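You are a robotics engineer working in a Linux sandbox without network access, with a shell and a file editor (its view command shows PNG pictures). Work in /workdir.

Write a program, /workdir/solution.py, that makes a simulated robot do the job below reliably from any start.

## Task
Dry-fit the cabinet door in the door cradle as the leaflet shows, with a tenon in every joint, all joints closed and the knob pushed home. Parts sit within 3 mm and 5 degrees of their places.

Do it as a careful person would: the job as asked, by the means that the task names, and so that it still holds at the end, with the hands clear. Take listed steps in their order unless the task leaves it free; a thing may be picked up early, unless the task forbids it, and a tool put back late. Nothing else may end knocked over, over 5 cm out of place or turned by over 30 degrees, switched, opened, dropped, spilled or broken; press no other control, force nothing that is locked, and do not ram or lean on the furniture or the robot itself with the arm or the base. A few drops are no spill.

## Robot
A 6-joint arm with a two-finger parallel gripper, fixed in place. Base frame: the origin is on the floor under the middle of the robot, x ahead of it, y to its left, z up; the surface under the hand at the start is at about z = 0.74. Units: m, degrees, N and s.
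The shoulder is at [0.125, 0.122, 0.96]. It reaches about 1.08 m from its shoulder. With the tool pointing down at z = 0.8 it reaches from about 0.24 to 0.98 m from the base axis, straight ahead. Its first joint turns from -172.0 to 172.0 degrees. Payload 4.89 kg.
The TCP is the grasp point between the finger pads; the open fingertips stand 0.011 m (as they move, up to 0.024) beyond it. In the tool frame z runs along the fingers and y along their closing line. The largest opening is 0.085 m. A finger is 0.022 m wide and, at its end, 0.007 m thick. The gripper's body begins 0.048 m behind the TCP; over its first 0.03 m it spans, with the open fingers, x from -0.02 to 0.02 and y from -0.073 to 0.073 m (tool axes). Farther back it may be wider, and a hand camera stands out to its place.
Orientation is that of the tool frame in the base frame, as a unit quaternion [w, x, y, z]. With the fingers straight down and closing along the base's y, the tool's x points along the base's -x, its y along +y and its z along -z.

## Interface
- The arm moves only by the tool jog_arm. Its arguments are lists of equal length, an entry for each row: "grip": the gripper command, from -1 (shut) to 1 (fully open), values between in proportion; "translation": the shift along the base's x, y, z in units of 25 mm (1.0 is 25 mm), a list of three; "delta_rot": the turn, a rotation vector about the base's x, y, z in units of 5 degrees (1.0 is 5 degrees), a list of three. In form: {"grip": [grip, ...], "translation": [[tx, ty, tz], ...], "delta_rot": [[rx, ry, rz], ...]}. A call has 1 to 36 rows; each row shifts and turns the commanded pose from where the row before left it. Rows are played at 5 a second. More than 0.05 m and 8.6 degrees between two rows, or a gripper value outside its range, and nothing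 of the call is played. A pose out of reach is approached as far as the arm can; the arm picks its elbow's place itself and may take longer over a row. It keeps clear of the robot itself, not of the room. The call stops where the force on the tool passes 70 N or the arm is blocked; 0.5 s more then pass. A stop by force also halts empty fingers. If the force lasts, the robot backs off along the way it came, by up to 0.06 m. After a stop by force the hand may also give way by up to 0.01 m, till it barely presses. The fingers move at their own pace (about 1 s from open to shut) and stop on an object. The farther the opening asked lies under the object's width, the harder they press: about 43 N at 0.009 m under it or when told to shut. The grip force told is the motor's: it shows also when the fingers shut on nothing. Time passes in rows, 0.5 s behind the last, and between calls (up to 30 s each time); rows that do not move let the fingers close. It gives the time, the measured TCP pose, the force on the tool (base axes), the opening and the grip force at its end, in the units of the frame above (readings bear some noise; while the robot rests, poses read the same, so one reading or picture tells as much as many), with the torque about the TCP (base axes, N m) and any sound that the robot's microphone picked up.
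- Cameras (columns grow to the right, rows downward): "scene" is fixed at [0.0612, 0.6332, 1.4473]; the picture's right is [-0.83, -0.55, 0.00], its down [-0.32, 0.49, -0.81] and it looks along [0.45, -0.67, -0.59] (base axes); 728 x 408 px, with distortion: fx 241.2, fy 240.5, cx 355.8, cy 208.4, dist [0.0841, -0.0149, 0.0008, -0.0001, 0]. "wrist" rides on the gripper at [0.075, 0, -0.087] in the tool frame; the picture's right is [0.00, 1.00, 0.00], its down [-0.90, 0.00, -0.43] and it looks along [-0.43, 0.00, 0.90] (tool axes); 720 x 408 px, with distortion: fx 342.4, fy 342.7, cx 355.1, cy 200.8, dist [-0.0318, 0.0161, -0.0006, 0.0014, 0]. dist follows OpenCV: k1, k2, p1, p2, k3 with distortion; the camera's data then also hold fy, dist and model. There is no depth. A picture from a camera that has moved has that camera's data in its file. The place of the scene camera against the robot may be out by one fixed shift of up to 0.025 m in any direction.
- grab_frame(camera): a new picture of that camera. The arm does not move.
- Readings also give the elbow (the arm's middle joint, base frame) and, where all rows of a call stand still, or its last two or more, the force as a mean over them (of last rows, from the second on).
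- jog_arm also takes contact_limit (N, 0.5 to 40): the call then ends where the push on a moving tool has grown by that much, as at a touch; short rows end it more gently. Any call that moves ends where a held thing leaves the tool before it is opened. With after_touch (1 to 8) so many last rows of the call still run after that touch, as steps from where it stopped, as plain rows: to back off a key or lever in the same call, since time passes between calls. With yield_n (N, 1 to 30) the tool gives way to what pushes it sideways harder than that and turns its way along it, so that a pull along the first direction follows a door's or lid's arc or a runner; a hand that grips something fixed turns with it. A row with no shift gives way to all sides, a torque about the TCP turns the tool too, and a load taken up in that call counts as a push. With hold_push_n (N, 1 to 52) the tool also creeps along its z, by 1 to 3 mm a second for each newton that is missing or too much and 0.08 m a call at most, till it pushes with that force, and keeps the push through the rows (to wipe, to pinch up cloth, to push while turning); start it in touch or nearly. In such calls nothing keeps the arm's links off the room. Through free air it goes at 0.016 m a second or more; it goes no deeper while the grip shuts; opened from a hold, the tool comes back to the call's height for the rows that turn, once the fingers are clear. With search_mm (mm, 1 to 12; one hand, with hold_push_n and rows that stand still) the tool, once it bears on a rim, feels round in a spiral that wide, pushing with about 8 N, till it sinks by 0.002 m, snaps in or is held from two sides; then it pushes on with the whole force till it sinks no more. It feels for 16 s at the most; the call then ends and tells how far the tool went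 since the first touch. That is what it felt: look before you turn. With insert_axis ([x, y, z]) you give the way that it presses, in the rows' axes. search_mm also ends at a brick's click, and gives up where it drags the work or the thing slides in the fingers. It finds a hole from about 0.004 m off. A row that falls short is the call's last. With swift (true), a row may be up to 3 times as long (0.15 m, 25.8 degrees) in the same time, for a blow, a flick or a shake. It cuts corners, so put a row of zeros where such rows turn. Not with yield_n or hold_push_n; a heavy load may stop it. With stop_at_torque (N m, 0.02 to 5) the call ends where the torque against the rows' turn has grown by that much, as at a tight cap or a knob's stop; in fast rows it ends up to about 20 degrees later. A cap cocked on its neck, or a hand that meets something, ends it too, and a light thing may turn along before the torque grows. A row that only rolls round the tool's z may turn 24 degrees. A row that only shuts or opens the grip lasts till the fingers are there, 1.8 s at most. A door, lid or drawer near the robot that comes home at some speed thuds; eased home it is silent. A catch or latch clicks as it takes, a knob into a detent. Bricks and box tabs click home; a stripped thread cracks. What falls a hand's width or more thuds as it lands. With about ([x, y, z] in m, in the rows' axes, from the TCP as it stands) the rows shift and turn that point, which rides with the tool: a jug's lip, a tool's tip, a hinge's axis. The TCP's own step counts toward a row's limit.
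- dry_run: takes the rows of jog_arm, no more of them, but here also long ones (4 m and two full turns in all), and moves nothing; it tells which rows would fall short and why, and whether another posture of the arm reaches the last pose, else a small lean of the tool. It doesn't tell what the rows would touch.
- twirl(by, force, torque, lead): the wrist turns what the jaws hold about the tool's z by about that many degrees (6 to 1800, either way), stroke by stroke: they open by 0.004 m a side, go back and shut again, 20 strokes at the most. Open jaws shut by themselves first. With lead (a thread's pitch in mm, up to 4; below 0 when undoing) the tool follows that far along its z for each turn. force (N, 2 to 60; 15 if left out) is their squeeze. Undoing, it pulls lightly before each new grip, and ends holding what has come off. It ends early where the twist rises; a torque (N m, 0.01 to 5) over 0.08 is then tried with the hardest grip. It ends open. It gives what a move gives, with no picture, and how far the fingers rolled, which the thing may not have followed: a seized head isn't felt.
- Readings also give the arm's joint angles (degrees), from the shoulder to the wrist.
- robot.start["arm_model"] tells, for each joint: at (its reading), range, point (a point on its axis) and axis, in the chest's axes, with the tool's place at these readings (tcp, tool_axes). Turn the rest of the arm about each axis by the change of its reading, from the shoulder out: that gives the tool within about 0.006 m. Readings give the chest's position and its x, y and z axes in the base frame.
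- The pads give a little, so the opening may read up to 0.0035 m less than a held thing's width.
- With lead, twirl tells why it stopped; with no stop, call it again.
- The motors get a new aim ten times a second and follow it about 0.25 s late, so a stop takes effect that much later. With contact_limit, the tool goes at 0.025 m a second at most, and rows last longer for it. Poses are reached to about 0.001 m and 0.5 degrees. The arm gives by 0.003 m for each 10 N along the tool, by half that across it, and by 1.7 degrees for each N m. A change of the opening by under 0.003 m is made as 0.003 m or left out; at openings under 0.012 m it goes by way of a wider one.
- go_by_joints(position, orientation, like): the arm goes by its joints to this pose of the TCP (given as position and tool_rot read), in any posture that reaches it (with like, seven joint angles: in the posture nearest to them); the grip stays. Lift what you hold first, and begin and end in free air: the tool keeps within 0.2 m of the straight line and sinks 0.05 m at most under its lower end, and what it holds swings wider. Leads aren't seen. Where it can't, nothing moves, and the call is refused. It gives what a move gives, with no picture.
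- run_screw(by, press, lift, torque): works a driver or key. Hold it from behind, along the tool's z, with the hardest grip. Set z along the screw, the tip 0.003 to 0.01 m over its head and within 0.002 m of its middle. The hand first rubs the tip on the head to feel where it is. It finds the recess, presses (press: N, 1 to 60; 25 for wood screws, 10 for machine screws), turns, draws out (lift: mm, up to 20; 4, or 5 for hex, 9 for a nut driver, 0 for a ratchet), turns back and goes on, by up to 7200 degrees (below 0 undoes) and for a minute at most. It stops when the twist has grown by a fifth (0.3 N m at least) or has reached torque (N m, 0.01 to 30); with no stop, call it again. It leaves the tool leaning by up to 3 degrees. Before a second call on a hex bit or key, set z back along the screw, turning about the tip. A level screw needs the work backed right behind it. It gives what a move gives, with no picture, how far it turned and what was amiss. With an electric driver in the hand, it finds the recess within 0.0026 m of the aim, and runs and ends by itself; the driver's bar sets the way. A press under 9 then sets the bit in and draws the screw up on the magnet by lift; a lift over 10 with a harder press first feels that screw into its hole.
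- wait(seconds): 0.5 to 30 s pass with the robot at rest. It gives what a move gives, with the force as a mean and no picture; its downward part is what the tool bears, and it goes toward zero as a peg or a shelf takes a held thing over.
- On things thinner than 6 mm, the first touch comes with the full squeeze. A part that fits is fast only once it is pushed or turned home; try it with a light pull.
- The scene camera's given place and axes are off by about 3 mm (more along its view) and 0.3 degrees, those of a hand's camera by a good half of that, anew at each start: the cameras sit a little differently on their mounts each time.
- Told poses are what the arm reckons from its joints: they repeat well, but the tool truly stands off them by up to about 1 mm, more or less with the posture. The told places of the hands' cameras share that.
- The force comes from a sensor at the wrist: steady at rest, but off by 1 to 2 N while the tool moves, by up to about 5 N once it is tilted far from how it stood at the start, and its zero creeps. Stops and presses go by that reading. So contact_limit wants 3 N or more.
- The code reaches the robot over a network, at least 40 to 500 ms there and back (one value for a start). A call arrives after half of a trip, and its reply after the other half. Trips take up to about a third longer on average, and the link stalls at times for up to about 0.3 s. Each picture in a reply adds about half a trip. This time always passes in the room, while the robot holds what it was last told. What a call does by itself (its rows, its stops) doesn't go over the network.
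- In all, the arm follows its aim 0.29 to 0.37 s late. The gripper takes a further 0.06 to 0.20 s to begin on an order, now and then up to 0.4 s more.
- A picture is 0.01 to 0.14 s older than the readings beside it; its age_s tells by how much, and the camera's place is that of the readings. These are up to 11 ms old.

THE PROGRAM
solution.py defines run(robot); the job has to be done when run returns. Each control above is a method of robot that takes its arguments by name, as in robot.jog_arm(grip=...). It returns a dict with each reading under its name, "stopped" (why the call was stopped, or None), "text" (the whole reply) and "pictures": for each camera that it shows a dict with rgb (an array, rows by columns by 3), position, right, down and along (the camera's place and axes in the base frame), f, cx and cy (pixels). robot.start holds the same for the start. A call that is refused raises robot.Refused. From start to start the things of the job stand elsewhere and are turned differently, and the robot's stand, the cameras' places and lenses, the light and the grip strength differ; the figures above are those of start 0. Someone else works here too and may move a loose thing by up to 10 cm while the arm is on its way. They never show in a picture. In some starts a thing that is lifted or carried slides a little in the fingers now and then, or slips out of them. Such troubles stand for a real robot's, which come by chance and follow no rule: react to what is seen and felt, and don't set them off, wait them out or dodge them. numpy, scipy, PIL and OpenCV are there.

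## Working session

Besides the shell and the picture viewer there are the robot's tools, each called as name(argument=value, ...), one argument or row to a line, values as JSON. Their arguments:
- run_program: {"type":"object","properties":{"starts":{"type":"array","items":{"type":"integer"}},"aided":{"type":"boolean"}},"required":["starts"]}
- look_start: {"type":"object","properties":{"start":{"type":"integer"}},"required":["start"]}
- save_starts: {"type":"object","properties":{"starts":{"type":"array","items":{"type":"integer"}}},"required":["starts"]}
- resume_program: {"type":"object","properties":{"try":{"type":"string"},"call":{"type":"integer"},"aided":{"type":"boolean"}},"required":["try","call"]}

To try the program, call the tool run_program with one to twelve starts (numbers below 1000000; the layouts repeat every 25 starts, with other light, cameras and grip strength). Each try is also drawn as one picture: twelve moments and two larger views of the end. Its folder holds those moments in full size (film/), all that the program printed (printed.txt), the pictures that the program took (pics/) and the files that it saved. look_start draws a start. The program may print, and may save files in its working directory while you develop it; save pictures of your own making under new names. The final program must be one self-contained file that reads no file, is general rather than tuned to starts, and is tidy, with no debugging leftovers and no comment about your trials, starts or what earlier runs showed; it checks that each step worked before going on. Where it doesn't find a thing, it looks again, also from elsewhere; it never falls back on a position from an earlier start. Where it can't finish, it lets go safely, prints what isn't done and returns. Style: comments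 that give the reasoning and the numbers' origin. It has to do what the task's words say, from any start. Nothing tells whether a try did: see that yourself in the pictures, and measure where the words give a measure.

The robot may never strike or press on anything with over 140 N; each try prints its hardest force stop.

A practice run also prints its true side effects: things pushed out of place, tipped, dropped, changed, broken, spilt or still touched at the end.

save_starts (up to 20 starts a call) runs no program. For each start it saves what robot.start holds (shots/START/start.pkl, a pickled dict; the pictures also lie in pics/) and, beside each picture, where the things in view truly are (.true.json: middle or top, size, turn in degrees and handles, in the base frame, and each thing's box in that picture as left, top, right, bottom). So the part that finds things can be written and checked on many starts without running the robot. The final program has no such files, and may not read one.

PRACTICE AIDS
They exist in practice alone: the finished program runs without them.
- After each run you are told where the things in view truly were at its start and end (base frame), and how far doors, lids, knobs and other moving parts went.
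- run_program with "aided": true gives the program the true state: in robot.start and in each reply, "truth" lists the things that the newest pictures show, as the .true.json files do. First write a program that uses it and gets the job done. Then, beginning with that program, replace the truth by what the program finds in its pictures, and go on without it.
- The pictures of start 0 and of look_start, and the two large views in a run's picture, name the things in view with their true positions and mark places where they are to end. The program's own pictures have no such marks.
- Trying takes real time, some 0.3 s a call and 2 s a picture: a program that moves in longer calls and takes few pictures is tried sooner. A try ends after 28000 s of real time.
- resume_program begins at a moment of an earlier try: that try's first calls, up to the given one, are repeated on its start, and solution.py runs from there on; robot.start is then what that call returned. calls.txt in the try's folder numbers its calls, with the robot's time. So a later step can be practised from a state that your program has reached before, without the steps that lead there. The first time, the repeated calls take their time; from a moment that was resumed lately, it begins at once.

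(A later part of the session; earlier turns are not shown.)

```bash
cd /workdir; cat src/a_geometry.py src/b_shapes.py
```

```text
"""Dry-fit the cabinet door in its cradle, in the order of the leaflet.

The program keeps a model of every thing on the bench and fits the models' edges to the pictures
of the wrist camera.  Each part is looked at just before it is taken, again in the hand and again
where it was put.  Lengths are in mm and angles in degrees; a pose is a 4 x 4 matrix.
"""
import contextlib
import functools
import heapq
import itertools

import cv2
import numpy as np
from numpy.linalg import inv, norm
from scipy import fft
from scipy.spatial.transform import Rotation

TABLE = 740.0
X, Y, Z = np.eye(3)
UPRIGHT = np.eye(4)


class Failed(Exception):
    """A step did not work; the text tells what was seen or felt."""


# ---------------------------------------------------------------------------------------------
# Poses and boxes
# ---------------------------------------------------------------------------------------------

def shift(x=0.0, y=0.0, z=0.0):
    pose = np.eye(4)
    pose[:3, 3] = x, y, z
    return pose


def turn(x=0.0, y=0.0, z=0.0):
    """The pose that turns by this rotation vector."""
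    pose = np.eye(4)
    pose[:3, :3] = cv2.Rodrigues(np.radians([x, y, z]))[0]
    return pose


def apply(pose, points):
    return np.asarray(points) @ pose[:3, :3].T + pose[:3, 3]


def rotation_between(a, b):
    """The rotation vector, in base axes, that turns pose a into pose b."""
    return Rotation.from_matrix(b[:3, :3] @ a[:3, :3].T).as_rotvec(degrees=True)


def nudged(pose, step):
    """The pose after a shift (step[:3]) and a turn about its origin (step[3:]), in base axes."""
    result = turn(*step[3:]) @ pose
    result[:3, 3] = pose[:3, 3] + step[:3]
    return result


def about(point, turned):
    """The turn made about this point instead of the origin."""
    return shift(*point) @ turned @ shift(*np.negative(point))


def between(a, b, share):
    return nudged(a, share * np.r_[b[:3, 3] - a[:3, 3], rotation_between(a, b)])


def heading(pose):
    return np.degrees(np.arctan2(pose[1, 0], pose[0, 0]))


def unit(vectors):
    return vectors / np.maximum(norm(vectors, axis=-1, keepdims=True), 1e-9)


def box(x0, x1, y0, y1, z0, z1):
    """A box is the matrix that maps the cube from -1 to 1 onto it, so a pose can multiply it."""
    scale = np.diag([abs(x1 - x0) / 2, abs(y1 - y0) / 2, abs(z1 - z0) / 2, 1])
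    return shift((x0 + x1) / 2, (y0 + y1) / 2, (z0 + z1) / 2) @ scale


def rod(a, b, across, half_width, half_depth, overhang=0.0):
    """The box along the line from a to b whose width lies in the direction `across`."""
    along = unit(b - a)
    result = shift(*(a + b) / 2)
    result[:3, :3] = np.c_[along * (norm(b - a) / 2 + overhang), across * half_width,
                           np.cross(along, across) * half_depth]
    return result


def grown(boxes, margin):
    result = np.array(boxes)
    result[..., :3, :3] *= 1 + margin / norm(result[..., :3, :3], axis=-2, keepdims=True)
    return result


def corners(boxes):
    cube = np.array([(*signs, 1) for signs in itertools.product((-1, 1), repeat=3)])
    return (boxes @ cube.T)[..., :3, :].swapaxes(-1, -2).reshape(-1, 3)


def clearance(these, those, enough=40.0):
    """The least gap between two sets of boxes (below 0: overlap), by separating axes."""
    extent_a, extent_b = abs(these[:, :3, :3]).sum(2), abs(those[:, :3, :3]).sum(2)
    apart = abs(these[:, None, :3, 3] - those[:, :3, 3]) - extent_a[:, None] - extent_b
    i, j = np.nonzero(apart.max(2) < enough)
    if len(i) == 0:
        return enough
    a, b = these[i, :3, :3], those[j, :3, :3]
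    edges_a, edges_b = unit(a.swapaxes(1, 2)), unit(b.swapaxes(1, 2))
    crossed = np.cross(edges_a[:, :, None], edges_b[:, None]).reshape(-1, 9, 3)
    # Parallel edges span no axis; the small term puts a harmless one in its place.
    axes = unit(np.concatenate([edges_a, edges_b, crossed + 1e-6 * Z], axis=1))
    offset = (these[i, :3, 3] - those[j, :3, 3])[..., None]
    gaps = abs(axes @ offset)[..., 0] - abs(axes @ a).sum(2) - abs(axes @ b).sum(2)
    return min(enough, gaps.max(1).min())


def first_hit(eye, rays, boxes):
    """After how many of its lengths each ray from the eye meets a box; inf if it meets none."""
    into = inv(boxes)
    start = (into[:, :3, :3] @ eye + into[:, :3, 3])[:, None]
    rays = rays @ into[:, :3, :3].swapaxes(1, 2) + 1e-12
    near, far = (-1 - start) / rays, (1 - start) / rays
    enter, leave = np.minimum(near, far).max(2), np.maximum(near, far).min(2)
    return np.where((enter < leave) & (leave > 0), enter, np.inf).min(0)


# ---------------------------------------------------------------------------------------------
# The things' shapes, measured from close pictures.  A part's origin is its middle; as it stands
# in the door, its x runs along the door, its y through the door and its z up.
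# ---------------------------------------------------------------------------------------------

MORTISES = (-127.0, 0.0, 127.0)  # along a stile
MORTISE_DEPTH = 20.5
GROOVE_DEPTH = 8.0
BORE_HEIGHT = 8.5                # over the bored stile's middle, in its -y face
CRADLE_FLOOR = 12.0              # over the table
TABLE_TOP = box(300, 1400, -900, 900, TABLE - 40, TABLE)  # wherever the bench may be
FRONT, BACK, END = -270, 430, 600  # the bench's edges, in the frame of the cradle that is fixed to it
BENCH = box(-END, END, FRONT, BACK, -40, 0)
LETTERING = box(-41, 41, -45, -32, CRADLE_FLOOR, CRADLE_FLOOR + 1)  # KNOB SIDE, on the cradle
SOCKETS = [(x, y) for y in (-25, 30, 85) for x in (-32, 32)]  # of the tenon block
SLOTS = (60, 120)                # of the stand, along its y
SHEET = turn(x=-27) @ shift(z=148.5) @ turn(x=90)  # the leaflet's face
NO_EDGES = np.empty((0, 12))


def line(a, b, faces, spacing):
    """Samples of a straight edge: point, direction and the normals of the faces that show it."""
    a, b = np.array(a, float), np.array(b, float)
    length = norm(b - a)
    count = max(2, round(length / spacing))
    margin = min(1.5, length / 4)  # the blur rounds the corners
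    points = a + np.linspace(margin, length - margin, count)[:, None] * unit(b - a)
    return np.c_[points, np.tile(np.r_[unit(b - a), faces[0], faces[-1]], (count, 1))]


def box_edges(solid, spacing):
    edges = []
    for along, i, j in ((0, 1, 2), (1, 2, 0), (2, 0, 1)):
        for s, t in itertools.product((-1, 1), repeat=2):
            faces = s * np.eye(3)[i], t * np.eye(3)[j]
            ends = [apply(solid, faces[0] + faces[1] + e * np.eye(3)[along]) for e in (-1, 1)]
            edges.append(line(*ends, faces, spacing))
    return np.vstack(edges)


def moved_edges(pose, edges):
    result = (edges.reshape(-1, 4, 3) @ pose[:3, :3].T).reshape(-1, 12)
    result[:, :3] += pose[:3, 3]
    return result


def ring_sides(ring):
    return zip(ring, np.roll(ring, -1, axis=0))


def rectangle(face, length, width, spacing):
    """The rim of a square-cornered hole round the origin of `face`, whose z is the normal."""
    ring = [(length * x / 2, width * y / 2, 0) for x, y in ((1, 1), (-1, 1), (-1, -1), (1, -1))]
    return moved_edges(face, np.vstack([line(a, b, [Z], spacing) for a, b in ring_sides(ring)]))


def oval(face, length, width):
    """The rim of a round-ended hole; a circle where length and width are the same."""
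    radius, half = width / 2, (length - width) / 2
    edges = []
    for angle in np.radians(np.arange(11.25, 360, 22.5)):
        c, s = np.cos(angle), np.sin(angle)
        edges.append([np.r_[np.sign(c) * half + radius * c, radius * s, 0, -s, c, 0, Z, Z]])
    if half > 0:
        edges += [line((-half, y, 0), (half, y, 0), [Z], 3) for y in (-radius, radius)]
    return moved_edges(face, np.vstack(edges))


def turned_solid(profile):
    """Surface points of a convex turned body, given as (radius, z)."""
    angles = np.radians(np.arange(0, 360, 7.5))
    return np.vstack([np.c_[r * np.cos(angles), r * np.sin(angles), z + 0 * angles] for r, z in profile])


class Shape:
    """Boxes (they hide things and are kept clear of), sharp edges and rounded convex bodies."""

    def __init__(self, name, boxes, edges, bodies=(), symmetries=()):
        self.name = name
        self.boxes = np.array(boxes)
        self.edges = np.vstack(edges)
        self.bodies = bodies
        self.symmetries = [np.eye(4), *symmetries]
        self.half = corners(self.boxes).max(0)


HALF_TURNS = [turn(z=180), turn(x=180), turn(y=180)]


def stile_shape(name, bored):
    solid = box(-150, 150, -10, 10, -22.5, 22.5)
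    face = turn(x=180 * bored) @ shift(z=22.5)
    edges = [box_edges(solid, 5)]
    edges += [oval(face @ shift(x), 22.8, 8.8) for x in MORTISES]
    edges += [rectangle(face @ shift(x), 97, 7, 5) for x in (-63.5, 63.5)]
    if bored:
        edges.append(oval(shift(0, -10, BORE_HEIGHT) @ turn(x=90), 10, 10))
    return Shape(name, [solid], edges, symmetries=[] if bored else HALF_TURNS[:1])


def rail_shape(name, grooves, symmetries):
    solid = box(-23, 23, -10, 10, -55, 55)
    edges = [box_edges(solid, 3.5)]
    for side in grooves:
        edges[0] = edges[0][(side * edges[0][:, 0] < 22.9) | (abs(edges[0][:, 1]) > 4.5)]
        rim, floor = side * 23, side * (23 - GROOVE_DEPTH)
        edges += [line((rim, y, -55), (rim, y, 55), [side * X], 6) for y in (-3.5, 3.5)]
        for end in (-1, 1):
            z = 55 * end
            edges += [line((rim, y, z), (floor, y, z), [end * Z], 2.5) for y in (-3.5, 3.5)]
            edges.append(line((floor, -3.5, z), (floor, 3.5, z), [end * Z], 2))
    edges += [oval(turn(x=flip) @ shift(z=55), 22.8, 8.8) for flip in (0, 180)]
    return Shape(name, [solid], edges, symmetries=symmetries)


def tenon_shape():
    """Its narrow sides are rounded in four facets; a chamfer, 1.25 mm by 1.8 mm, tapers each end."""
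    angles = np.radians(np.linspace(-90, 90, 5))

    def ring(radius, z):
        half = np.c_[7 + radius * np.cos(angles), radius * np.sin(angles), z + 0 * angles]
        return np.vstack([half, half * (-1, -1, 1)])

    rim, top = ring(4, 18.2), ring(2.75, 20)
    edges = np.vstack([line(a, b, [unit(np.cross(b - a, Z))], 2) for a, b in ring_sides(rim)]
                      + [line(a, b, [Z], 2.5) for a, b in ring_sides(top)])
    return Shape("tenon", [box(-11, 11, -4, 4, -20, 20)], [edges, moved_edges(turn(x=180), edges)],
                 [np.vstack([rim, top, -rim, -top])], HALF_TURNS)


def panel_shape():
    """Its two ends are chamfered like a tenon's."""
    end = rectangle(shift(z=62), 92.5, 3.5, 4)
    edges = [box_edges(box(-47.5, 47.5, -3, 3, -60.2, 60.2), 4), end, moved_edges(turn(x=180), end)]
    return Shape("panel", [box(-47.5, 47.5, -3, 3, -62, 62)], edges, symmetries=HALF_TURNS)


def knob_shape():
    """The knob stands on its peg: 14 mm of peg, then the collar, the neck and the head."""
    profiles = ([(3.9, -20), (4.55, -19.3), (4.55, -6)],
                [(8.7, -6.2), (8.7, -3.6), (6.4, -1)],
                [(6.4, -1), (6.4, 5)],
                [(6.4, 4), (11.4, 7.1), (13.8, 9.1), (13.8, 16.6), (7, 19.5), (0.1, 20)])
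    boxes = [box(-5, 5, -5, 5, -20, -6), box(-9, 9, -9, 9, -6, 6), box(-14, 14, -14, 14, 6, 20)]
    return Shape("knob", boxes, [NO_EDGES], [turned_solid(p) for p in profiles],
                 [turn(z=angle) for angle in range(30, 360, 30)])


def cradle_shape():
    """The origin is on the table; the side marked KNOB SIDE is -y."""
    plate, top = box(-180, 180, -55, 55, 0, CRADLE_FLOOR), 34
    boxes, edges = [plate], [box_edges(plate, 8)]
    outline = [(105, -34), (171.5, -34), (171.5, 34), (105, 34),
               (105, 11), (151, 11), (151, -11), (105, -11)]
    for end in (np.eye(4), turn(z=180)):
        boxes += [end @ box(*plan, CRADLE_FLOOR, top)
                  for plan in ((105, 171.5, -34, -11), (105, 171.5, 11, 34), (151, 171.5, -11, 11))]
        edges += [moved_edges(end, line((*a, top), (*b, top), [Z], 3.5)) for a, b in ring_sides(outline)]
    return Shape("cradle", boxes, edges)


def block_shape():
    solid = box(-60, 60, -110, 110, -12, 12)
    return Shape("tenon block", [solid], [box_edges(solid, 6), oval(shift(0, -80, 12), 11, 11)])


def stand_shape():
    solid = box(-60, 60, -145, 145, -12, 12)
    pockets = [rectangle(shift(0, y, 12), 48, 22, 6) for y in (0, -60, -120)]
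    return Shape("stand", [solid], [box_edges(solid, 7), *pockets])


def leaflet_shape():
    """An A3 card that leans back on a prop; the origin is the middle of its front lower edge."""
    boxes = [SHEET @ box(-215, 215, -148.5, 153, -8, 2), box(-210, 210, 75, 195, 0, 135)]
    return Shape("leaflet", boxes, [NO_EDGES])


PLAIN_STILE = stile_shape("plain stile", bored=False)
BORED_STILE = stile_shape("bored stile", bored=True)
END_RAIL = rail_shape("end rail", [1], [turn(x=180)])
TWIN_RAIL = rail_shape("twin-grooved rail", [-1, 1], HALF_TURNS)
TENON, PANEL, KNOB = tenon_shape(), panel_shape(), knob_shape()
CRADLE, BLOCK, STAND, LEAFLET = cradle_shape(), block_shape(), stand_shape(), leaflet_shape()


class Thing:
    def __init__(self, shape, pose):
        self.shape = shape
        self.pose = pose
        self.fixed = shape in (CRADLE, LEAFLET)  # and so is a part, once it is in the door
        self.strayed = False                     # whether it has ever fallen or been moved

    @property
    def place(self):
        return self.pose[:3, 3]

    @property
    def boxes(self):
        return self.pose @ self.shape.boxes


def boxes_of(things, without=()):
    return np.concatenate([np.empty((0, 4, 4))] + [t.boxes for t in things if t not in without])


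# The wrist camera's nominal place in the tool frame, from the robot's description.
CAMERA = shift(75, 0, -87.2) @ turn(y=-25.5) @ turn(z=90)
DOWN = turn(y=180)  # the tool pointing down, its camera on the -x side


def fingertip(opening):
    """How far the fingertips stand beyond the TCP: they swing on links of 57 mm, 11 to 24 mm."""
    return np.sqrt(57.0 ** 2 - (opening / 2 - 6) ** 2) - 33


def finger_boxes(opening):
    """Both fingers in the tool frame: pad, its back, and the inner and outer links."""
    y, tip = opening / 2, fingertip(opening)
    finger = np.array([
        box(-11, 11, y, y + 7.5, tip - 38, tip),
        box(-8, 8, y + 7, y + 14, tip - 38, tip - 9),
        box(-14, 14, y + 2, y + 32, tip - 57, tip - 37),
        rod(np.array([0, y + 7.5, tip - 44]), np.array([0, 13, -77]), X, 20, 6, 6),
        rod(np.array([0, y + 25.5, tip - 51]), np.array([0, 55 + y / 6, -64 - y / 2]), X, 11, 7, 7)])
    return np.concatenate([finger, turn(z=180) @ finger])


@functools.cache
def hand_boxes(opening):
    """The fingers, the palm with its links, the gripper's base, the camera and its bracket."""
    body = [box(-20, 20, -62, 62, -95, -62), box(-40, 40, -42, 42, -190, -72),
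            CAMERA @ box(-24, 24, -24, 24, -30, 4), box(30, 85, -10, 10, -135, -100)]
    return np.concatenate([finger_boxes(opening), body])
```

```bash
cd /workdir; cat src/c_vision.py
```

```text
# ---------------------------------------------------------------------------------------------
# Seeing: fitting a shape's edges to the wrist camera's pictures
# ---------------------------------------------------------------------------------------------

class Lens:
    """The wrist camera's optics, and its mount, which differs a little from the told one."""

    def __init__(self, picture):
        self.focal = np.array([picture["f"], picture["fy"]])
        self.centre = np.array([picture["cx"], picture["cy"]])
        self.distortion = picture["dist"]
        self.size = np.array(picture["rgb"].shape[1::-1])
        self.mount = CAMERA

    def project(self, points):
        """Pixels of points in the camera's frame; those far out of view land far outside."""
        x, y = np.clip(points[:, :2] / np.maximum(points[:, 2:], 1e-3), -2, 2).T
        k1, k2, p1, p2, k3 = self.distortion
        r2 = x * x + y * y
        radial = 1 + r2 * (k1 + r2 * (k2 + r2 * k3))
        return self.centre + self.focal * np.c_[
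            x * radial + 2 * p1 * x * y + p2 * (r2 + 2 * x * x),
            y * radial + 2 * p2 * x * y + p1 * (r2 + 2 * y * y)]

    def rays(self, pixels):
        """The way back: for each pixel, the point at depth 1."""
        points = np.c_[(pixels - self.centre) / self.focal, np.ones(len(pixels))]
        for _ in range(3):
            points[:, :2] += (pixels - self.project(points)) / self.focal
        return points

    def shows(self, pixels, border=4):
        return ((pixels > border) & (pixels < self.size - 1 - border)).all(1)


def outline(thing, project):
    """Samples (point, direction) along the silhouette of a thing's rounded bodies."""
    clouds = [apply(thing.pose, body) for body in thing.shape.bodies]
    pixels = [project(cloud).astype(np.float32) for cloud in clouds]
    hulls = [cv2.convexHull(p, returnPoints=False)[:, 0] for p in pixels]
    result = []
    for k, (cloud, hull) in enumerate(zip(clouds, hulls)):
        ring = np.r_[hull, hull[0]]
        run = np.r_[0, np.cumsum(norm(np.diff(pixels[k][ring], axis=0), axis=1))]
        marks = np.arange(1, run[-1] - 1, max(2.5, run[-1] / 70))
        before, points, after = (
            np.array([np.interp(marks + d, run, c) for c in cloud[ring].T]).T for d in (-1, 0, 1))
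        others = [p[h] for i, (p, h) in enumerate(zip(pixels, hulls)) if i != k]
        free = [all(cv2.pointPolygonTest(other, tuple(pixel), True) < -1 for other in others)
                for pixel in project(points)]
        result.append(np.c_[points, unit(after - before)][np.array(free, bool)])
    return result


class View:
    """One picture of the wrist camera, with the tool's pose and the fingers that are in it."""

    def __init__(self, lens, picture, position, opening):
        self.lens = lens
        # The camera's axes are told with more digits than the tool's own orientation.
        axes = np.array([picture["right"], picture["down"], picture["along"]]).T
        self.tool = shift(*position)
        self.tool[:3, :3] = Rotation.from_matrix(axes).as_matrix() @ CAMERA[:3, :3].T
        self.fingers = self.tool @ grown(finger_boxes(opening), 1.0)
        self.held, self.held_boxes = None, boxes_of([])
        self.image = cv2.GaussianBlur(picture["rgb"].astype(np.float32), (0, 0), 0.7)
        # An edge is as sure as it stands out from the grain, which the median slope measures.
        self.grain = max(1.0, np.median(norm(self.image[:, 1:] - self.image[:, :-1], axis=2)))

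    @property
    def camera(self):
        return self.tool @ self.lens.mount

    def project(self, points):
        return self.lens.project(apply(inv(self.camera), points))

    def sample(self, pixels):
        pixels = pixels.astype(np.float32)
        return cv2.remap(self.image, pixels[..., 0], pixels[..., 1], cv2.INTER_CUBIC,
                         borderMode=cv2.BORDER_REPLICATE)

    def unmasked(self):
        """1 where the picture shows the room, 0 where it shows the fingers."""
        mask = np.ones(self.image.shape[:2], np.uint8)
        for finger in self.fingers:
            cv2.fillConvexPoly(mask, cv2.convexHull(self.project(corners(finger)).astype(np.int32)), 0)
        return cv2.erode(mask, np.ones((9, 9)), borderValue=0)

    def sees(self, points, obstacles):
        eye, blockers = self.camera[:3, 3], np.concatenate([self.fingers, obstacles])
        return self.lens.shows(self.project(points)) & (first_hit(eye, points - eye, blockers) >= 1)

    def edges(self, thing, things):
        """The samples (point, direction) of a thing's edges that this picture can show."""
        edges = moved_edges(thing.pose, thing.shape.edges)
        to_eye = unit(self.camera[:3, 3] - edges[:, :3])
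        facing = np.maximum((edges[:, 6:9] * to_eye).sum(1), (edges[:, 9:] * to_eye).sum(1))
        edges = np.vstack([edges[facing > 0.12, :6], *outline(thing, self.project)])
        # Shrunk a little, the boxes do not hide the edges that lie in their own faces.
        solids = boxes_of(things, [thing, self.held])
        solids = grown(np.concatenate([solids, boxes_of([] if thing.shape.bodies else [thing])]), -0.3)
        if thing is not self.held:
            solids = np.concatenate([solids, self.held_boxes])
        return edges[self.sees(edges[:, :3], solids)]


class Tracks:
    """For each edge sample in a view: the picture's slope along a short track across the edge,
    and how far along that track (px) a step of the thing or of the camera's mount moves it."""

    STEP = 0.5

    def __init__(self, view, thing, things, reach):
        edges = view.edges(thing, things)
        self.count = len(edges)
        if self.count == 0:
            return
        into = inv(view.camera)
        self.points, local = edges[:, :3], apply(into, edges[:, :3])
        self.pixels = view.lens.project(local)
        along = unit(view.project(self.points + 0.1 * edges[:, 3:]) - self.pixels)
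        self.across = along[:, ::-1] * (-1, 1)
        pull = np.c_[self.across, -(self.across * local[:, :2]).sum(1) / local[:, 2]]
        pull *= view.lens.focal[0] / local[:, 2:]
        force = pull @ into[:3, :3]
        self.by_thing = np.c_[force, np.radians(np.cross(self.points - thing.place, force))]
        self.by_mount = -np.c_[pull, np.radians(np.cross(local, pull))]

        spots = np.arange(-reach - 1, reach + 1.1, self.STEP)
        tracks = self.pixels[:, None] + spots[:, None] * self.across[:, None]
        colours = np.mean([view.sample(tracks + d * along[:, None]) for d in (-1, 0, 1)], axis=0)
        self.spots = spots[1:-1]
        self.slope = norm(colours[:, 2:] - colours[:, :-2], axis=2) / view.grain
        self.ridges = np.zeros_like(self.slope)
        middle = self.slope[:, 1:-1]
        self.ridges[:, 1:-1] = middle * (middle >= self.slope[:, 2:]) * (middle > self.slope[:, :-2])

    def nearest(self, reach):
        """Where the likeliest edge lies on each track (px), and how sure it is (0 to 1)."""
        sure = sureness(self.ridges)
        best = (sure * np.exp(-0.5 * (self.spots / (0.6 * reach)) ** 2)).argmax(1)
        best, rows = np.clip(best, 1, len(self.spots) - 2), np.arange(self.count)
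        a, b, c = (self.slope[rows, best + d] for d in (-1, 0, 1))
        offsets = self.spots[best] + self.STEP * (a - c) / (2 * np.minimum(a - 2 * b + c, -1e-6))
        return np.clip(offsets, -reach - 1, reach + 1), sure[rows, best]


def sureness(slope):
    """Half sure at three times the grain; beyond that a stronger edge counts little more."""
    return slope ** 2 / (slope ** 2 + 9)


def tracks_of(thing, views, things, reach):
    return [t for t in (Tracks(view, thing, things, reach) for view in views) if t.count]


def support(thing, views, things):
    """For each edge sample in view: how well the picture bears it out (0 to 1), and the
    direction in which it pins the thing down."""
    rows = [np.empty((0, 4))]
    for tracks in tracks_of(thing, views, things, 2):
        offsets, sure = tracks.nearest(2)
        rows.append(np.c_[sure * np.exp(-0.5 * (offsets / 0.8) ** 2), unit(tracks.by_thing[:, :3])])
    rows = np.vstack(rows)
    return rows[:, 0], rows[:, 1:]


def agreement(thing, views, things):
    """The share of a thing's edges in view that the pictures bear out."""
    scores, _ = support(thing, views, things)
    return scores.sum() / max(len(scores), 12)


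def weakest_agreement(thing, views, things):
    """The same for the level direction that is borne out least: a model that has slid along
    some long edge still agrees well on the whole, but not here."""
    scores, directions = support(thing, views, things)
    level = directions[:, :2]
    shares = np.linalg.solve(level.T @ level + np.eye(2), level.T @ (scores[:, None] * level))
    return np.linalg.eigvals(shares).real.min()


def evidence(thing, views, things):
    """A sum for telling like shapes apart: edges that show add to it, missing ones take away."""
    return (support(thing, views, things)[0] - 0.35).sum()


def freedom(frame, shifts, turns, pivot=None):
    """How a pose is expected to stray: the columns are one standard deviation along and about
    each axis of `frame`.  The turns are about the point `pivot`, given from the pose's origin."""
    axes = frame[:3, :3]
    result = np.zeros((6, 6))
    result[:3, :3], result[3:, 3:] = axes * shifts, axes * turns
    if pivot is not None:
        result[:3, 3:] = np.cross(pivot, np.radians(result[3:, 3:].T)).T
    return result


def on_level(shifts, heading_spread, rise=0.0):
    """The spread of a thing that rests on a level top, whose height is known to `rise`."""
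    return freedom(UPRIGHT, (shifts, shifts, rise), (0, 0, heading_spread))


def resting_spread(thing, shifts):
    """The spread of a thing at rest that is known to about `shifts` mm; one that rests on a level
    top keeps its tilt and nearly its height."""
    angle = np.degrees(shifts / max(60, thing.shape.half.max()))
    if abs(thing.pose[2, :3]).max() > np.cos(np.radians(1.5)):
        return on_level(shifts, angle, 0.3)
    return freedom(UPRIGHT, [shifts] * 3, [angle] * 3)


def snap(thing, views, things, spread):
    """Move a thing to the best of many trial poses; this tells close parallel edges apart."""
    reach = 30
    all_tracks = tracks_of(thing, views, things, reach)
    if not all_tracks:
        return
    moves = np.vstack([t.by_thing for t in all_tracks]) @ spread
    ridges = sureness(np.vstack([t.ridges for t in all_tracks])).astype(np.float32)
    spots, rows = all_tracks[0].spots, np.arange(len(moves))[:, None]
    random = np.random.default_rng(0)
    best = np.zeros((6, 1))
    for scatter, blur in ((1.2, 2.5), (0.4, 1.5), (0.15, 0.8)):
        bell = np.exp(-0.5 * ((spots[:, None] - spots) / blur) ** 2).astype(np.float32)
        support = np.max([np.roll(ridges, d, axis=1) * bell[0, abs(d)]
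                          for d in range(-int(5 * blur), int(5 * blur) + 1)], axis=0)
        support[:, [0, -1]] = 0
        trials = np.c_[best, np.repeat(best, 1200 // best.shape[1], axis=1)]
        trials[:, best.shape[1]:] += scatter * random.normal(size=(6, 1200))
        columns = np.rint((moves @ trials - spots[0]) / Tracks.STEP).astype(int)
        scores = support[rows, np.clip(columns, 0, len(spots) - 1)].mean(0)
        best = trials[:, np.argsort(0.004 * (trials ** 2).sum(0) - scores)[:12]]
    thing.pose = nudged(thing.pose, spread @ best[:, 0])


def adjust(spreads, views, things, reaches, strayed=(), mount_spread=np.zeros((6, 6))):
    """Robust least squares for the poses of the things in `spreads` and for the camera's mount.
    `strayed` tells, in standard deviations, how far they have come from what was expected."""
    lens, size = views[0].lens, 6 * len(spreads) + 6
    strayed = np.pad(strayed, (0, size - len(strayed)))
    for reach in reaches:
        moves, found = [], []
        for k, (thing, spread) in enumerate(spreads.items()):
            for tracks in tracks_of(thing, views, things, reach):
                moves.append(np.c_[np.pad(tracks.by_thing @ spread, ((0, 0), (6 * k, size - 12 - 6 * k))),
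                                   tracks.by_mount @ mount_spread])
                found.append(tracks.nearest(reach))
        if not moves:
            return
        moves, (offsets, sure), step = np.vstack(moves), np.hstack(found), np.zeros(size)
        for _ in range(8):
            # Neighbouring samples share their errors, so each counts as good to only 0.7 px.
            weights = sure / (1 + ((offsets - moves @ step) / (reach / 4)) ** 2) / 0.7 ** 2
            step = np.linalg.solve(moves.T @ (weights[:, None] * moves) + np.eye(size),
                                   moves.T @ (weights * offsets) - strayed)
        strayed = strayed + step
        for (thing, spread), own in zip(spreads.items(), step.reshape(-1, 6)):
            thing.pose = nudged(thing.pose, spread @ own)
        lens.mount = lens.mount @ nudged(np.eye(4), mount_spread @ step[-6:])


def fit(thing, views, things, spread, search=True):
    """Fit a thing's pose to the views; tell how well it then agrees with them."""
    start = thing.pose
    if search:
        snap(thing, views, things, spread)
    moved = np.r_[thing.place - start[:3, 3], rotation_between(start, thing.pose)]
    adjust({thing: spread}, views, things, (3, 2, 2), np.linalg.pinv(spread) @ moved)
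    return agreement(thing, views, things)


def calibrate(targets, views, things):
    """Fit the camera's mount, which is told to about 2 mm and 0.2 degrees, along with things
    that stand on the table and show in many views."""
    adjust({target: on_level(2, 0.5) for target in targets}, views, things, (6, 4, 3, 2, 2),
           mount_spread=np.diag([2, 2, 2, 0.25, 0.25, 0.25]))
```

```bash
cd /workdir; cat src/d_search.py
```

```text
# ---------------------------------------------------------------------------------------------
# Finding: where on the bench a shape's top outline shows in several pictures at once
# ---------------------------------------------------------------------------------------------

CELL = 2.0
BENCH_X = np.arange(340.0, 1140.0, CELL)
BENCH_Y = np.arange(-740.0, 540.0, CELL)


# The attitudes in which a part can rest on a level top, in groups: upright first, and each group
# at most a quarter turn of the hand from an earlier one.  The knob lies on its head's rim and peg.
ON_END, ON_FACE, UPSIDE_DOWN = [turn(y=90), turn(y=-90)], [turn(x=90), turn(x=-90)], [turn(x=180)]
ATTITUDES = {PLAIN_STILE: [[UPRIGHT], ON_END, ON_FACE + UPSIDE_DOWN],
             BORED_STILE: [[UPRIGHT], ON_END, ON_FACE + UPSIDE_DOWN],
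             END_RAIL: [[UPRIGHT] + UPSIDE_DOWN, ON_END + ON_FACE],
             TWIN_RAIL: [[UPRIGHT] + UPSIDE_DOWN, ON_END + ON_FACE],
             TENON: [[UPRIGHT] + UPSIDE_DOWN, ON_FACE],
             KNOB: [[turn(y=72), UPRIGHT], UPSIDE_DOWN]}


def resting(shape, attitude, floor=TABLE):
    """The pose of a shape that rests in this attitude over the base frame's origin."""
    surface = np.vstack(shape.bodies) if shape.bodies else corners(shape.boxes)
    return shift(z=floor - apply(attitude, surface)[:, 2].min()) @ attitude


class Survey:
    """A set of views in which things are searched for."""

    def __init__(self, views):
        self.views = views
        self.spectra = {}

    def spectrum(self, height):
        """The views' edges laid onto the level plane at this height, as a Fourier transform.

        An edge is a complex number of twice its angle.  Edges that truly lie at this height fall
        on the same cell from every view and add up; all others smear out.
        """
        if height not in self.spectra:
            grid = np.stack(np.meshgrid(BENCH_X, BENCH_Y, [height], indexing="ij"), -1)[:, :, 0]
            total, count = np.zeros(grid.shape[:2], np.complex64), np.zeros(grid.shape[:2])
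            for view in self.views:
                pixels = view.project(grid.reshape(-1, 3)).reshape(*grid.shape[:2], 2)
                plan = cv2.GaussianBlur(view.sample(pixels), (0, 0), 0.7)
                slope = np.gradient(plan, axis=0) + 1j * np.gradient(plan, axis=1)
                field = (slope ** 2).sum(2) / view.grain ** 2
                shown = cv2.remap(view.unmasked(), pixels.astype(np.float32), None, cv2.INTER_NEAREST)
                total += shown * field / (abs(field) + 16)
                count += shown
            self.spectra[height] = fft.fft2((total / np.maximum(count, 1.5)).astype(np.complex64))
        return self.spectra[height]

    def candidates(self, shape, rest, number):
        """The poses, best first, at which the shape's level outline matches the laid-out edges."""
        edges = moved_edges(rest, shape.edges)[:, :6]
        if shape.bodies:
            edges = np.vstack(outline(Thing(shape, rest), lambda points: points[:, :2]))
        else:
            edges = edges[edges[:, 2] > edges[:, 2].max() - 0.1]
        spectrum = self.spectrum(round(edges[:, 2].mean()))
        points, normals = edges[:, :2] @ (1, 1j), edges[:, 3:5] @ (1j, -1)
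        best = np.full(spectrum.shape, -1.0)
        headings = np.zeros(spectrum.shape)
        # From one heading to the next the outline's far end moves by two cells.  Only the stand
        # looks much different after half a turn.
        for angle in np.arange(0, np.pi * (1 + (shape is STAND)), 2 * CELL / abs(points).max()):
            cells = points * np.exp(1j * angle) / CELL
            pattern = np.zeros(spectrum.shape, np.complex64)
            np.add.at(pattern, (np.rint(cells.real).astype(int), np.rint(cells.imag).astype(int)),
                      (normals * np.exp(1j * angle)) ** 2)
            match = fft.ifft2(spectrum * fft.fft2(pattern).conj()).real / len(points)
            headings[match > best] = np.degrees(angle)
            best = np.maximum(best, match)
        i, j = np.nonzero(best == cv2.dilate(best, np.ones((9, 9))))
        order = np.argsort(-best[i, j])[:number]
        return [(best[i, j], shift(BENCH_X[i], BENCH_Y[j]) @ turn(z=headings[i, j]) @ rest)
                for i, j in zip(i[order], j[order])]

    def leaflet(self):
        """The leaflet is found as the sheet that is white inside its edges and not outside."""
        u, v = np.meshgrid(np.linspace(-225, 225, 16), np.linspace(-163.5, 163.5, 12))
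        inside = ((abs(u) < 210) & (abs(v) < 148.5)).ravel()
        marks = apply(SHEET, np.c_[u.ravel(), v.ravel(), 0 * u.ravel()])
        # In its least channel paper is the brightest thing in view; table and oak stay under 80 %.
        least = [view.image.min(2) * view.unmasked() for view in self.views]
        paper = np.percentile(least, 99.7)
        whites = [np.clip((image / paper - 0.74) / 0.12, 0, 1).astype(np.float32) for image in least]

        def match(trials):
            flat = (marks[:, :2] @ (1, 1j)) * np.exp(1j * np.radians(trials[:, 2:]))
            points = np.stack([flat.real + trials[:, :1], flat.imag + trials[:, 1:2],
                               0 * flat.real + marks[:, 2] + TABLE], -1).reshape(-1, 3)
            white = 0
            for view, mask in zip(self.views, whites):
                pixels = view.project(points).astype(np.float32).reshape(len(trials), -1, 2)
                white = white + cv2.remap(mask, pixels, None, cv2.INTER_LINEAR)
            return white[:, inside].sum(1) - 3 * white[:, ~inside].sum(1)

        random = np.random.default_rng(0)
        trials = random.uniform((750, -450, -115), (1150, 300, -65), (1500, 3))
        for scatter in (25, 12, 6, 3):
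            best = trials[np.argsort(-match(trials))[:10]]
            steps = random.normal(size=(400, 3)) * (scatter, scatter, scatter / 5)
            trials = np.vstack([best, np.repeat(best, 40, axis=0) + steps])
        x, y, angle = trials[match(trials).argmax()]
        return Thing(LEAFLET, shift(x, y, TABLE) @ turn(z=angle))


# ---------------------------------------------------------------------------------------------
# Finding a stray part, which may lie or lean any way: by the edges that no known thing explains
# ---------------------------------------------------------------------------------------------

class Traces:
    """For each pixel of a view: how far the nearest unexplained edge is, by its direction, and
    how deep the known room lies behind it (0 where the picture can tell nothing new)."""

    DIRECTIONS = 8

    def __init__(self, view, things, cradle):
        self.view = view
        size = view.lens.size
        pixels = np.mgrid[1.5:size[1]:4, 1.5:size[0]:4][::-1].reshape(2, -1).T
        eye, rays = view.camera[:3, 3], view.lens.rays(pixels) @ view.camera[:3, :3].T
        depth = first_hit(eye, rays, np.concatenate([[cradle.pose @ BENCH], boxes_of(things)]))
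        # Print is full of edges, and so is the room beyond the bench.
        printed = [*grown(boxes_of(t for t in things if t.shape is LEAFLET), 8), cradle.pose @ LETTERING]
        depth[first_hit(eye, rays, np.array(printed)) <= depth] = 0
        depth = cv2.erode(depth.reshape(size[::-1] // 4), np.ones((2, 2)))
        self.depth = cv2.resize(depth, tuple(size), interpolation=cv2.INTER_NEAREST)
        telling = view.unmasked()
        for thing in things:
            edges = view.edges(thing, things)
            ends = np.stack([view.project(edges[:, :3] + d * edges[:, 3:]) for d in (-3, 3)], 1)
            cv2.polylines(telling, np.rint(ends).astype(np.int32), False, 0, 3)
        self.depth *= telling

        # Slopes in grains per pixel.  A true edge loses half of its slope in a wide blur, a shadow none.
        slope, soft = ((cv2.Sobel(image, -1, 1, 0) + 1j * cv2.Sobel(image, -1, 0, 1)) / (8 * view.grain)
                       for image in (view.image, cv2.GaussianBlur(view.image, (0, 0), 3)))
        ridges = cv2.Canny(np.int16(100 * slope.real), np.int16(100 * slope.imag), 170, 330, L2gradient=True)
        edges = (ridges > 0) & (self.depth > 0) & (norm(slope, axis=2) - norm(soft, axis=2) > 1.3)
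        doubled = np.angle((slope ** 2).sum(2))
        self.distance = np.array([
            cv2.distanceTransform(np.uint8(~edges | (np.cos(doubled - angle) < 0.75)), cv2.DIST_L2, 3)
            for angle in np.arange(self.DIRECTIONS) * 2 * np.pi / self.DIRECTIONS])

    def evidence(self, edges, poses, blur):
        """For each pose: edges that show add to it, missing ones take away; `blur` is in mm."""
        lens, poses = self.view.lens, inv(self.view.camera) @ poses
        turns, places = poses[:, :3, :3].swapaxes(1, 2), poses[:, None, :3, 3]
        points = edges[:, :3] @ turns + places
        facing = np.minimum(*((normals @ turns * points).sum(2) for normals in (edges[:, 6:9], edges[:, 9:])))
        pixels = np.rint(lens.project(points.reshape(-1, 3))).astype(int)
        u, v = np.clip(pixels, 0, lens.size - 1).T.reshape(2, len(poses), -1)
        across = np.cross(points, edges[:, 3:6] @ turns)
        direction = np.rint(np.arctan2(across[..., 1], across[..., 0]) / np.pi * self.DIRECTIONS).astype(int)
        miss = self.distance[direction % self.DIRECTIONS, v, u] * points[..., 2] / lens.focal[0]
        shown = (facing < 0) & (points[..., 2] < self.depth[v, u] + 3)
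        return (shown * (np.exp(-0.5 * (miss / blur) ** 2) - 0.3)).mean(1)


class Relief:
    """The heights of what is known to stand on the table, in cells of 3 mm."""

    def __init__(self, things):
        self.corner = np.array([BENCH_X[0], BENCH_Y[0]])
        cells = np.mgrid[BENCH_X[0]:BENCH_X[-1]:3, BENCH_Y[0]:BENCH_Y[-1]:3, 0:1][..., 0].transpose(1, 2, 0)
        sky, ground = 1e7 * Z, np.concatenate([[TABLE_TOP], boxes_of(things)])
        self.heights = np.array([sky[2] * (1 - first_hit(sky, row - sky, ground)) for row in cells])

    def drop(self, poses, points):
        """The poses, moved up or down till the first of these points of the part bears."""
        points = points @ poses[:, :3, :3].swapaxes(1, 2) + poses[:, None, :3, 3]
        i, j = np.clip((points[..., :2] - self.corner) / 3 + 0.5, 0, np.subtract(self.heights.shape, 1)).astype(int).T
        poses = poses.copy()
        poses[:, 2, 3] += (self.heights[i, j].T - points[..., 2]).max(1)
        return poses


def hunt(shape, traces, relief, spot, scatter):
    """The pose near `spot` in which a shape's boxes best explain the traces.  Many random poses
    are dropped onto the relief; the best of them breed, with ever less change."""
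    random = np.random.default_rng(0)
    edges = np.vstack([box_edges(solid, shape.half.max() / 4) for solid in shape.boxes])
    levers = np.maximum(np.roll(shape.half, 1), np.roll(shape.half, 2))
    quarter_turns = Rotation.create_group("O")

    def dropped(places, scatter):
        """Half of them rest on a face, the others on an edge."""
        count = len(places)
        angles = random.uniform(0, (45, 360), (count, 2)) * random.integers((0, 1), 2, (count, 2))
        poses = np.tile(UPRIGHT, (count, 1, 1))
        poses[:, :3, :3] = (Rotation.from_euler("xz", angles, degrees=True)
                            * quarter_turns[random.integers(24, size=count)]).as_matrix()
        poses[:, :3, 3] = random.normal(places, scatter)
        return relief.drop(poses, edges[:, :3])

    def changed(poses, size):
        sizes = size * random.uniform(0.2, 1.5, (len(poses), 1)) * random.normal(size=(2, len(poses), 3))
        steps = np.tile(UPRIGHT, (len(poses), 1, 1))
        steps[:, :3, :3] = Rotation.from_rotvec(sizes[0] / levers).as_matrix()
        steps[:, :3, 3] = sizes[1] * (1 + shape.half / 60)  # long edges say little about lengthwise shifts
        return poses @ steps

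    poses = dropped(np.tile(spot, (30000, 1)), scatter)
    for blur in np.geomspace(6, 1, 16):
        scores = np.concatenate([sum(trace.evidence(edges, batch, blur) for trace in traces)
                                 for batch in np.array_split(poses, len(poses) // 1000)])
        best = poses[np.argsort(-scores)[:int(12 * blur ** 2)]]
        parents = best[random.integers(len(best), size=4000)]
        poses = np.concatenate([best, changed(parents[:3000], blur / 2),
                                dropped(parents[3000:, :3, 3], shape.half.mean() / 3)])
    return best[0]


def make_out(shape, pose, views, things, relief):
    """The part that explains the views best, given a pose of its boxes: any way round, and level
    on what is under it unless leaning fits clearly better."""
    up = pose[:3, abs(pose[2, :3]).argmax()]
    level = nudged(pose, np.r_[0, 0, 0, np.degrees(np.arccos(min(1, abs(up[2])))) * unit(np.cross(up, up[2] * Z))])
    level, = relief.drop(level[None], box_edges(box(*np.c_[-shape.half, shape.half].ravel()), 5)[:, :3])
    angle = np.degrees(1.5 / shape.half.max())
    ranked = []
    for start, spread, weight in ((pose, freedom(UPRIGHT, [1.5] * 3, [angle] * 3), 1), (level, on_level(1.5, angle, 0.3), 1.2)):
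        for way in [UPRIGHT, *HALF_TURNS][:1 if shape in (TENON, PANEL) else 4]:
            part = Thing(shape, start @ way)
            fit(part, views, things, spread)
            ranked.append((weight * evidence(part, views, things), part))
    note("make_out", np.array([score for score, _ in ranked]))
    return max(ranked, key=lambda entry: entry[0])[1]
```

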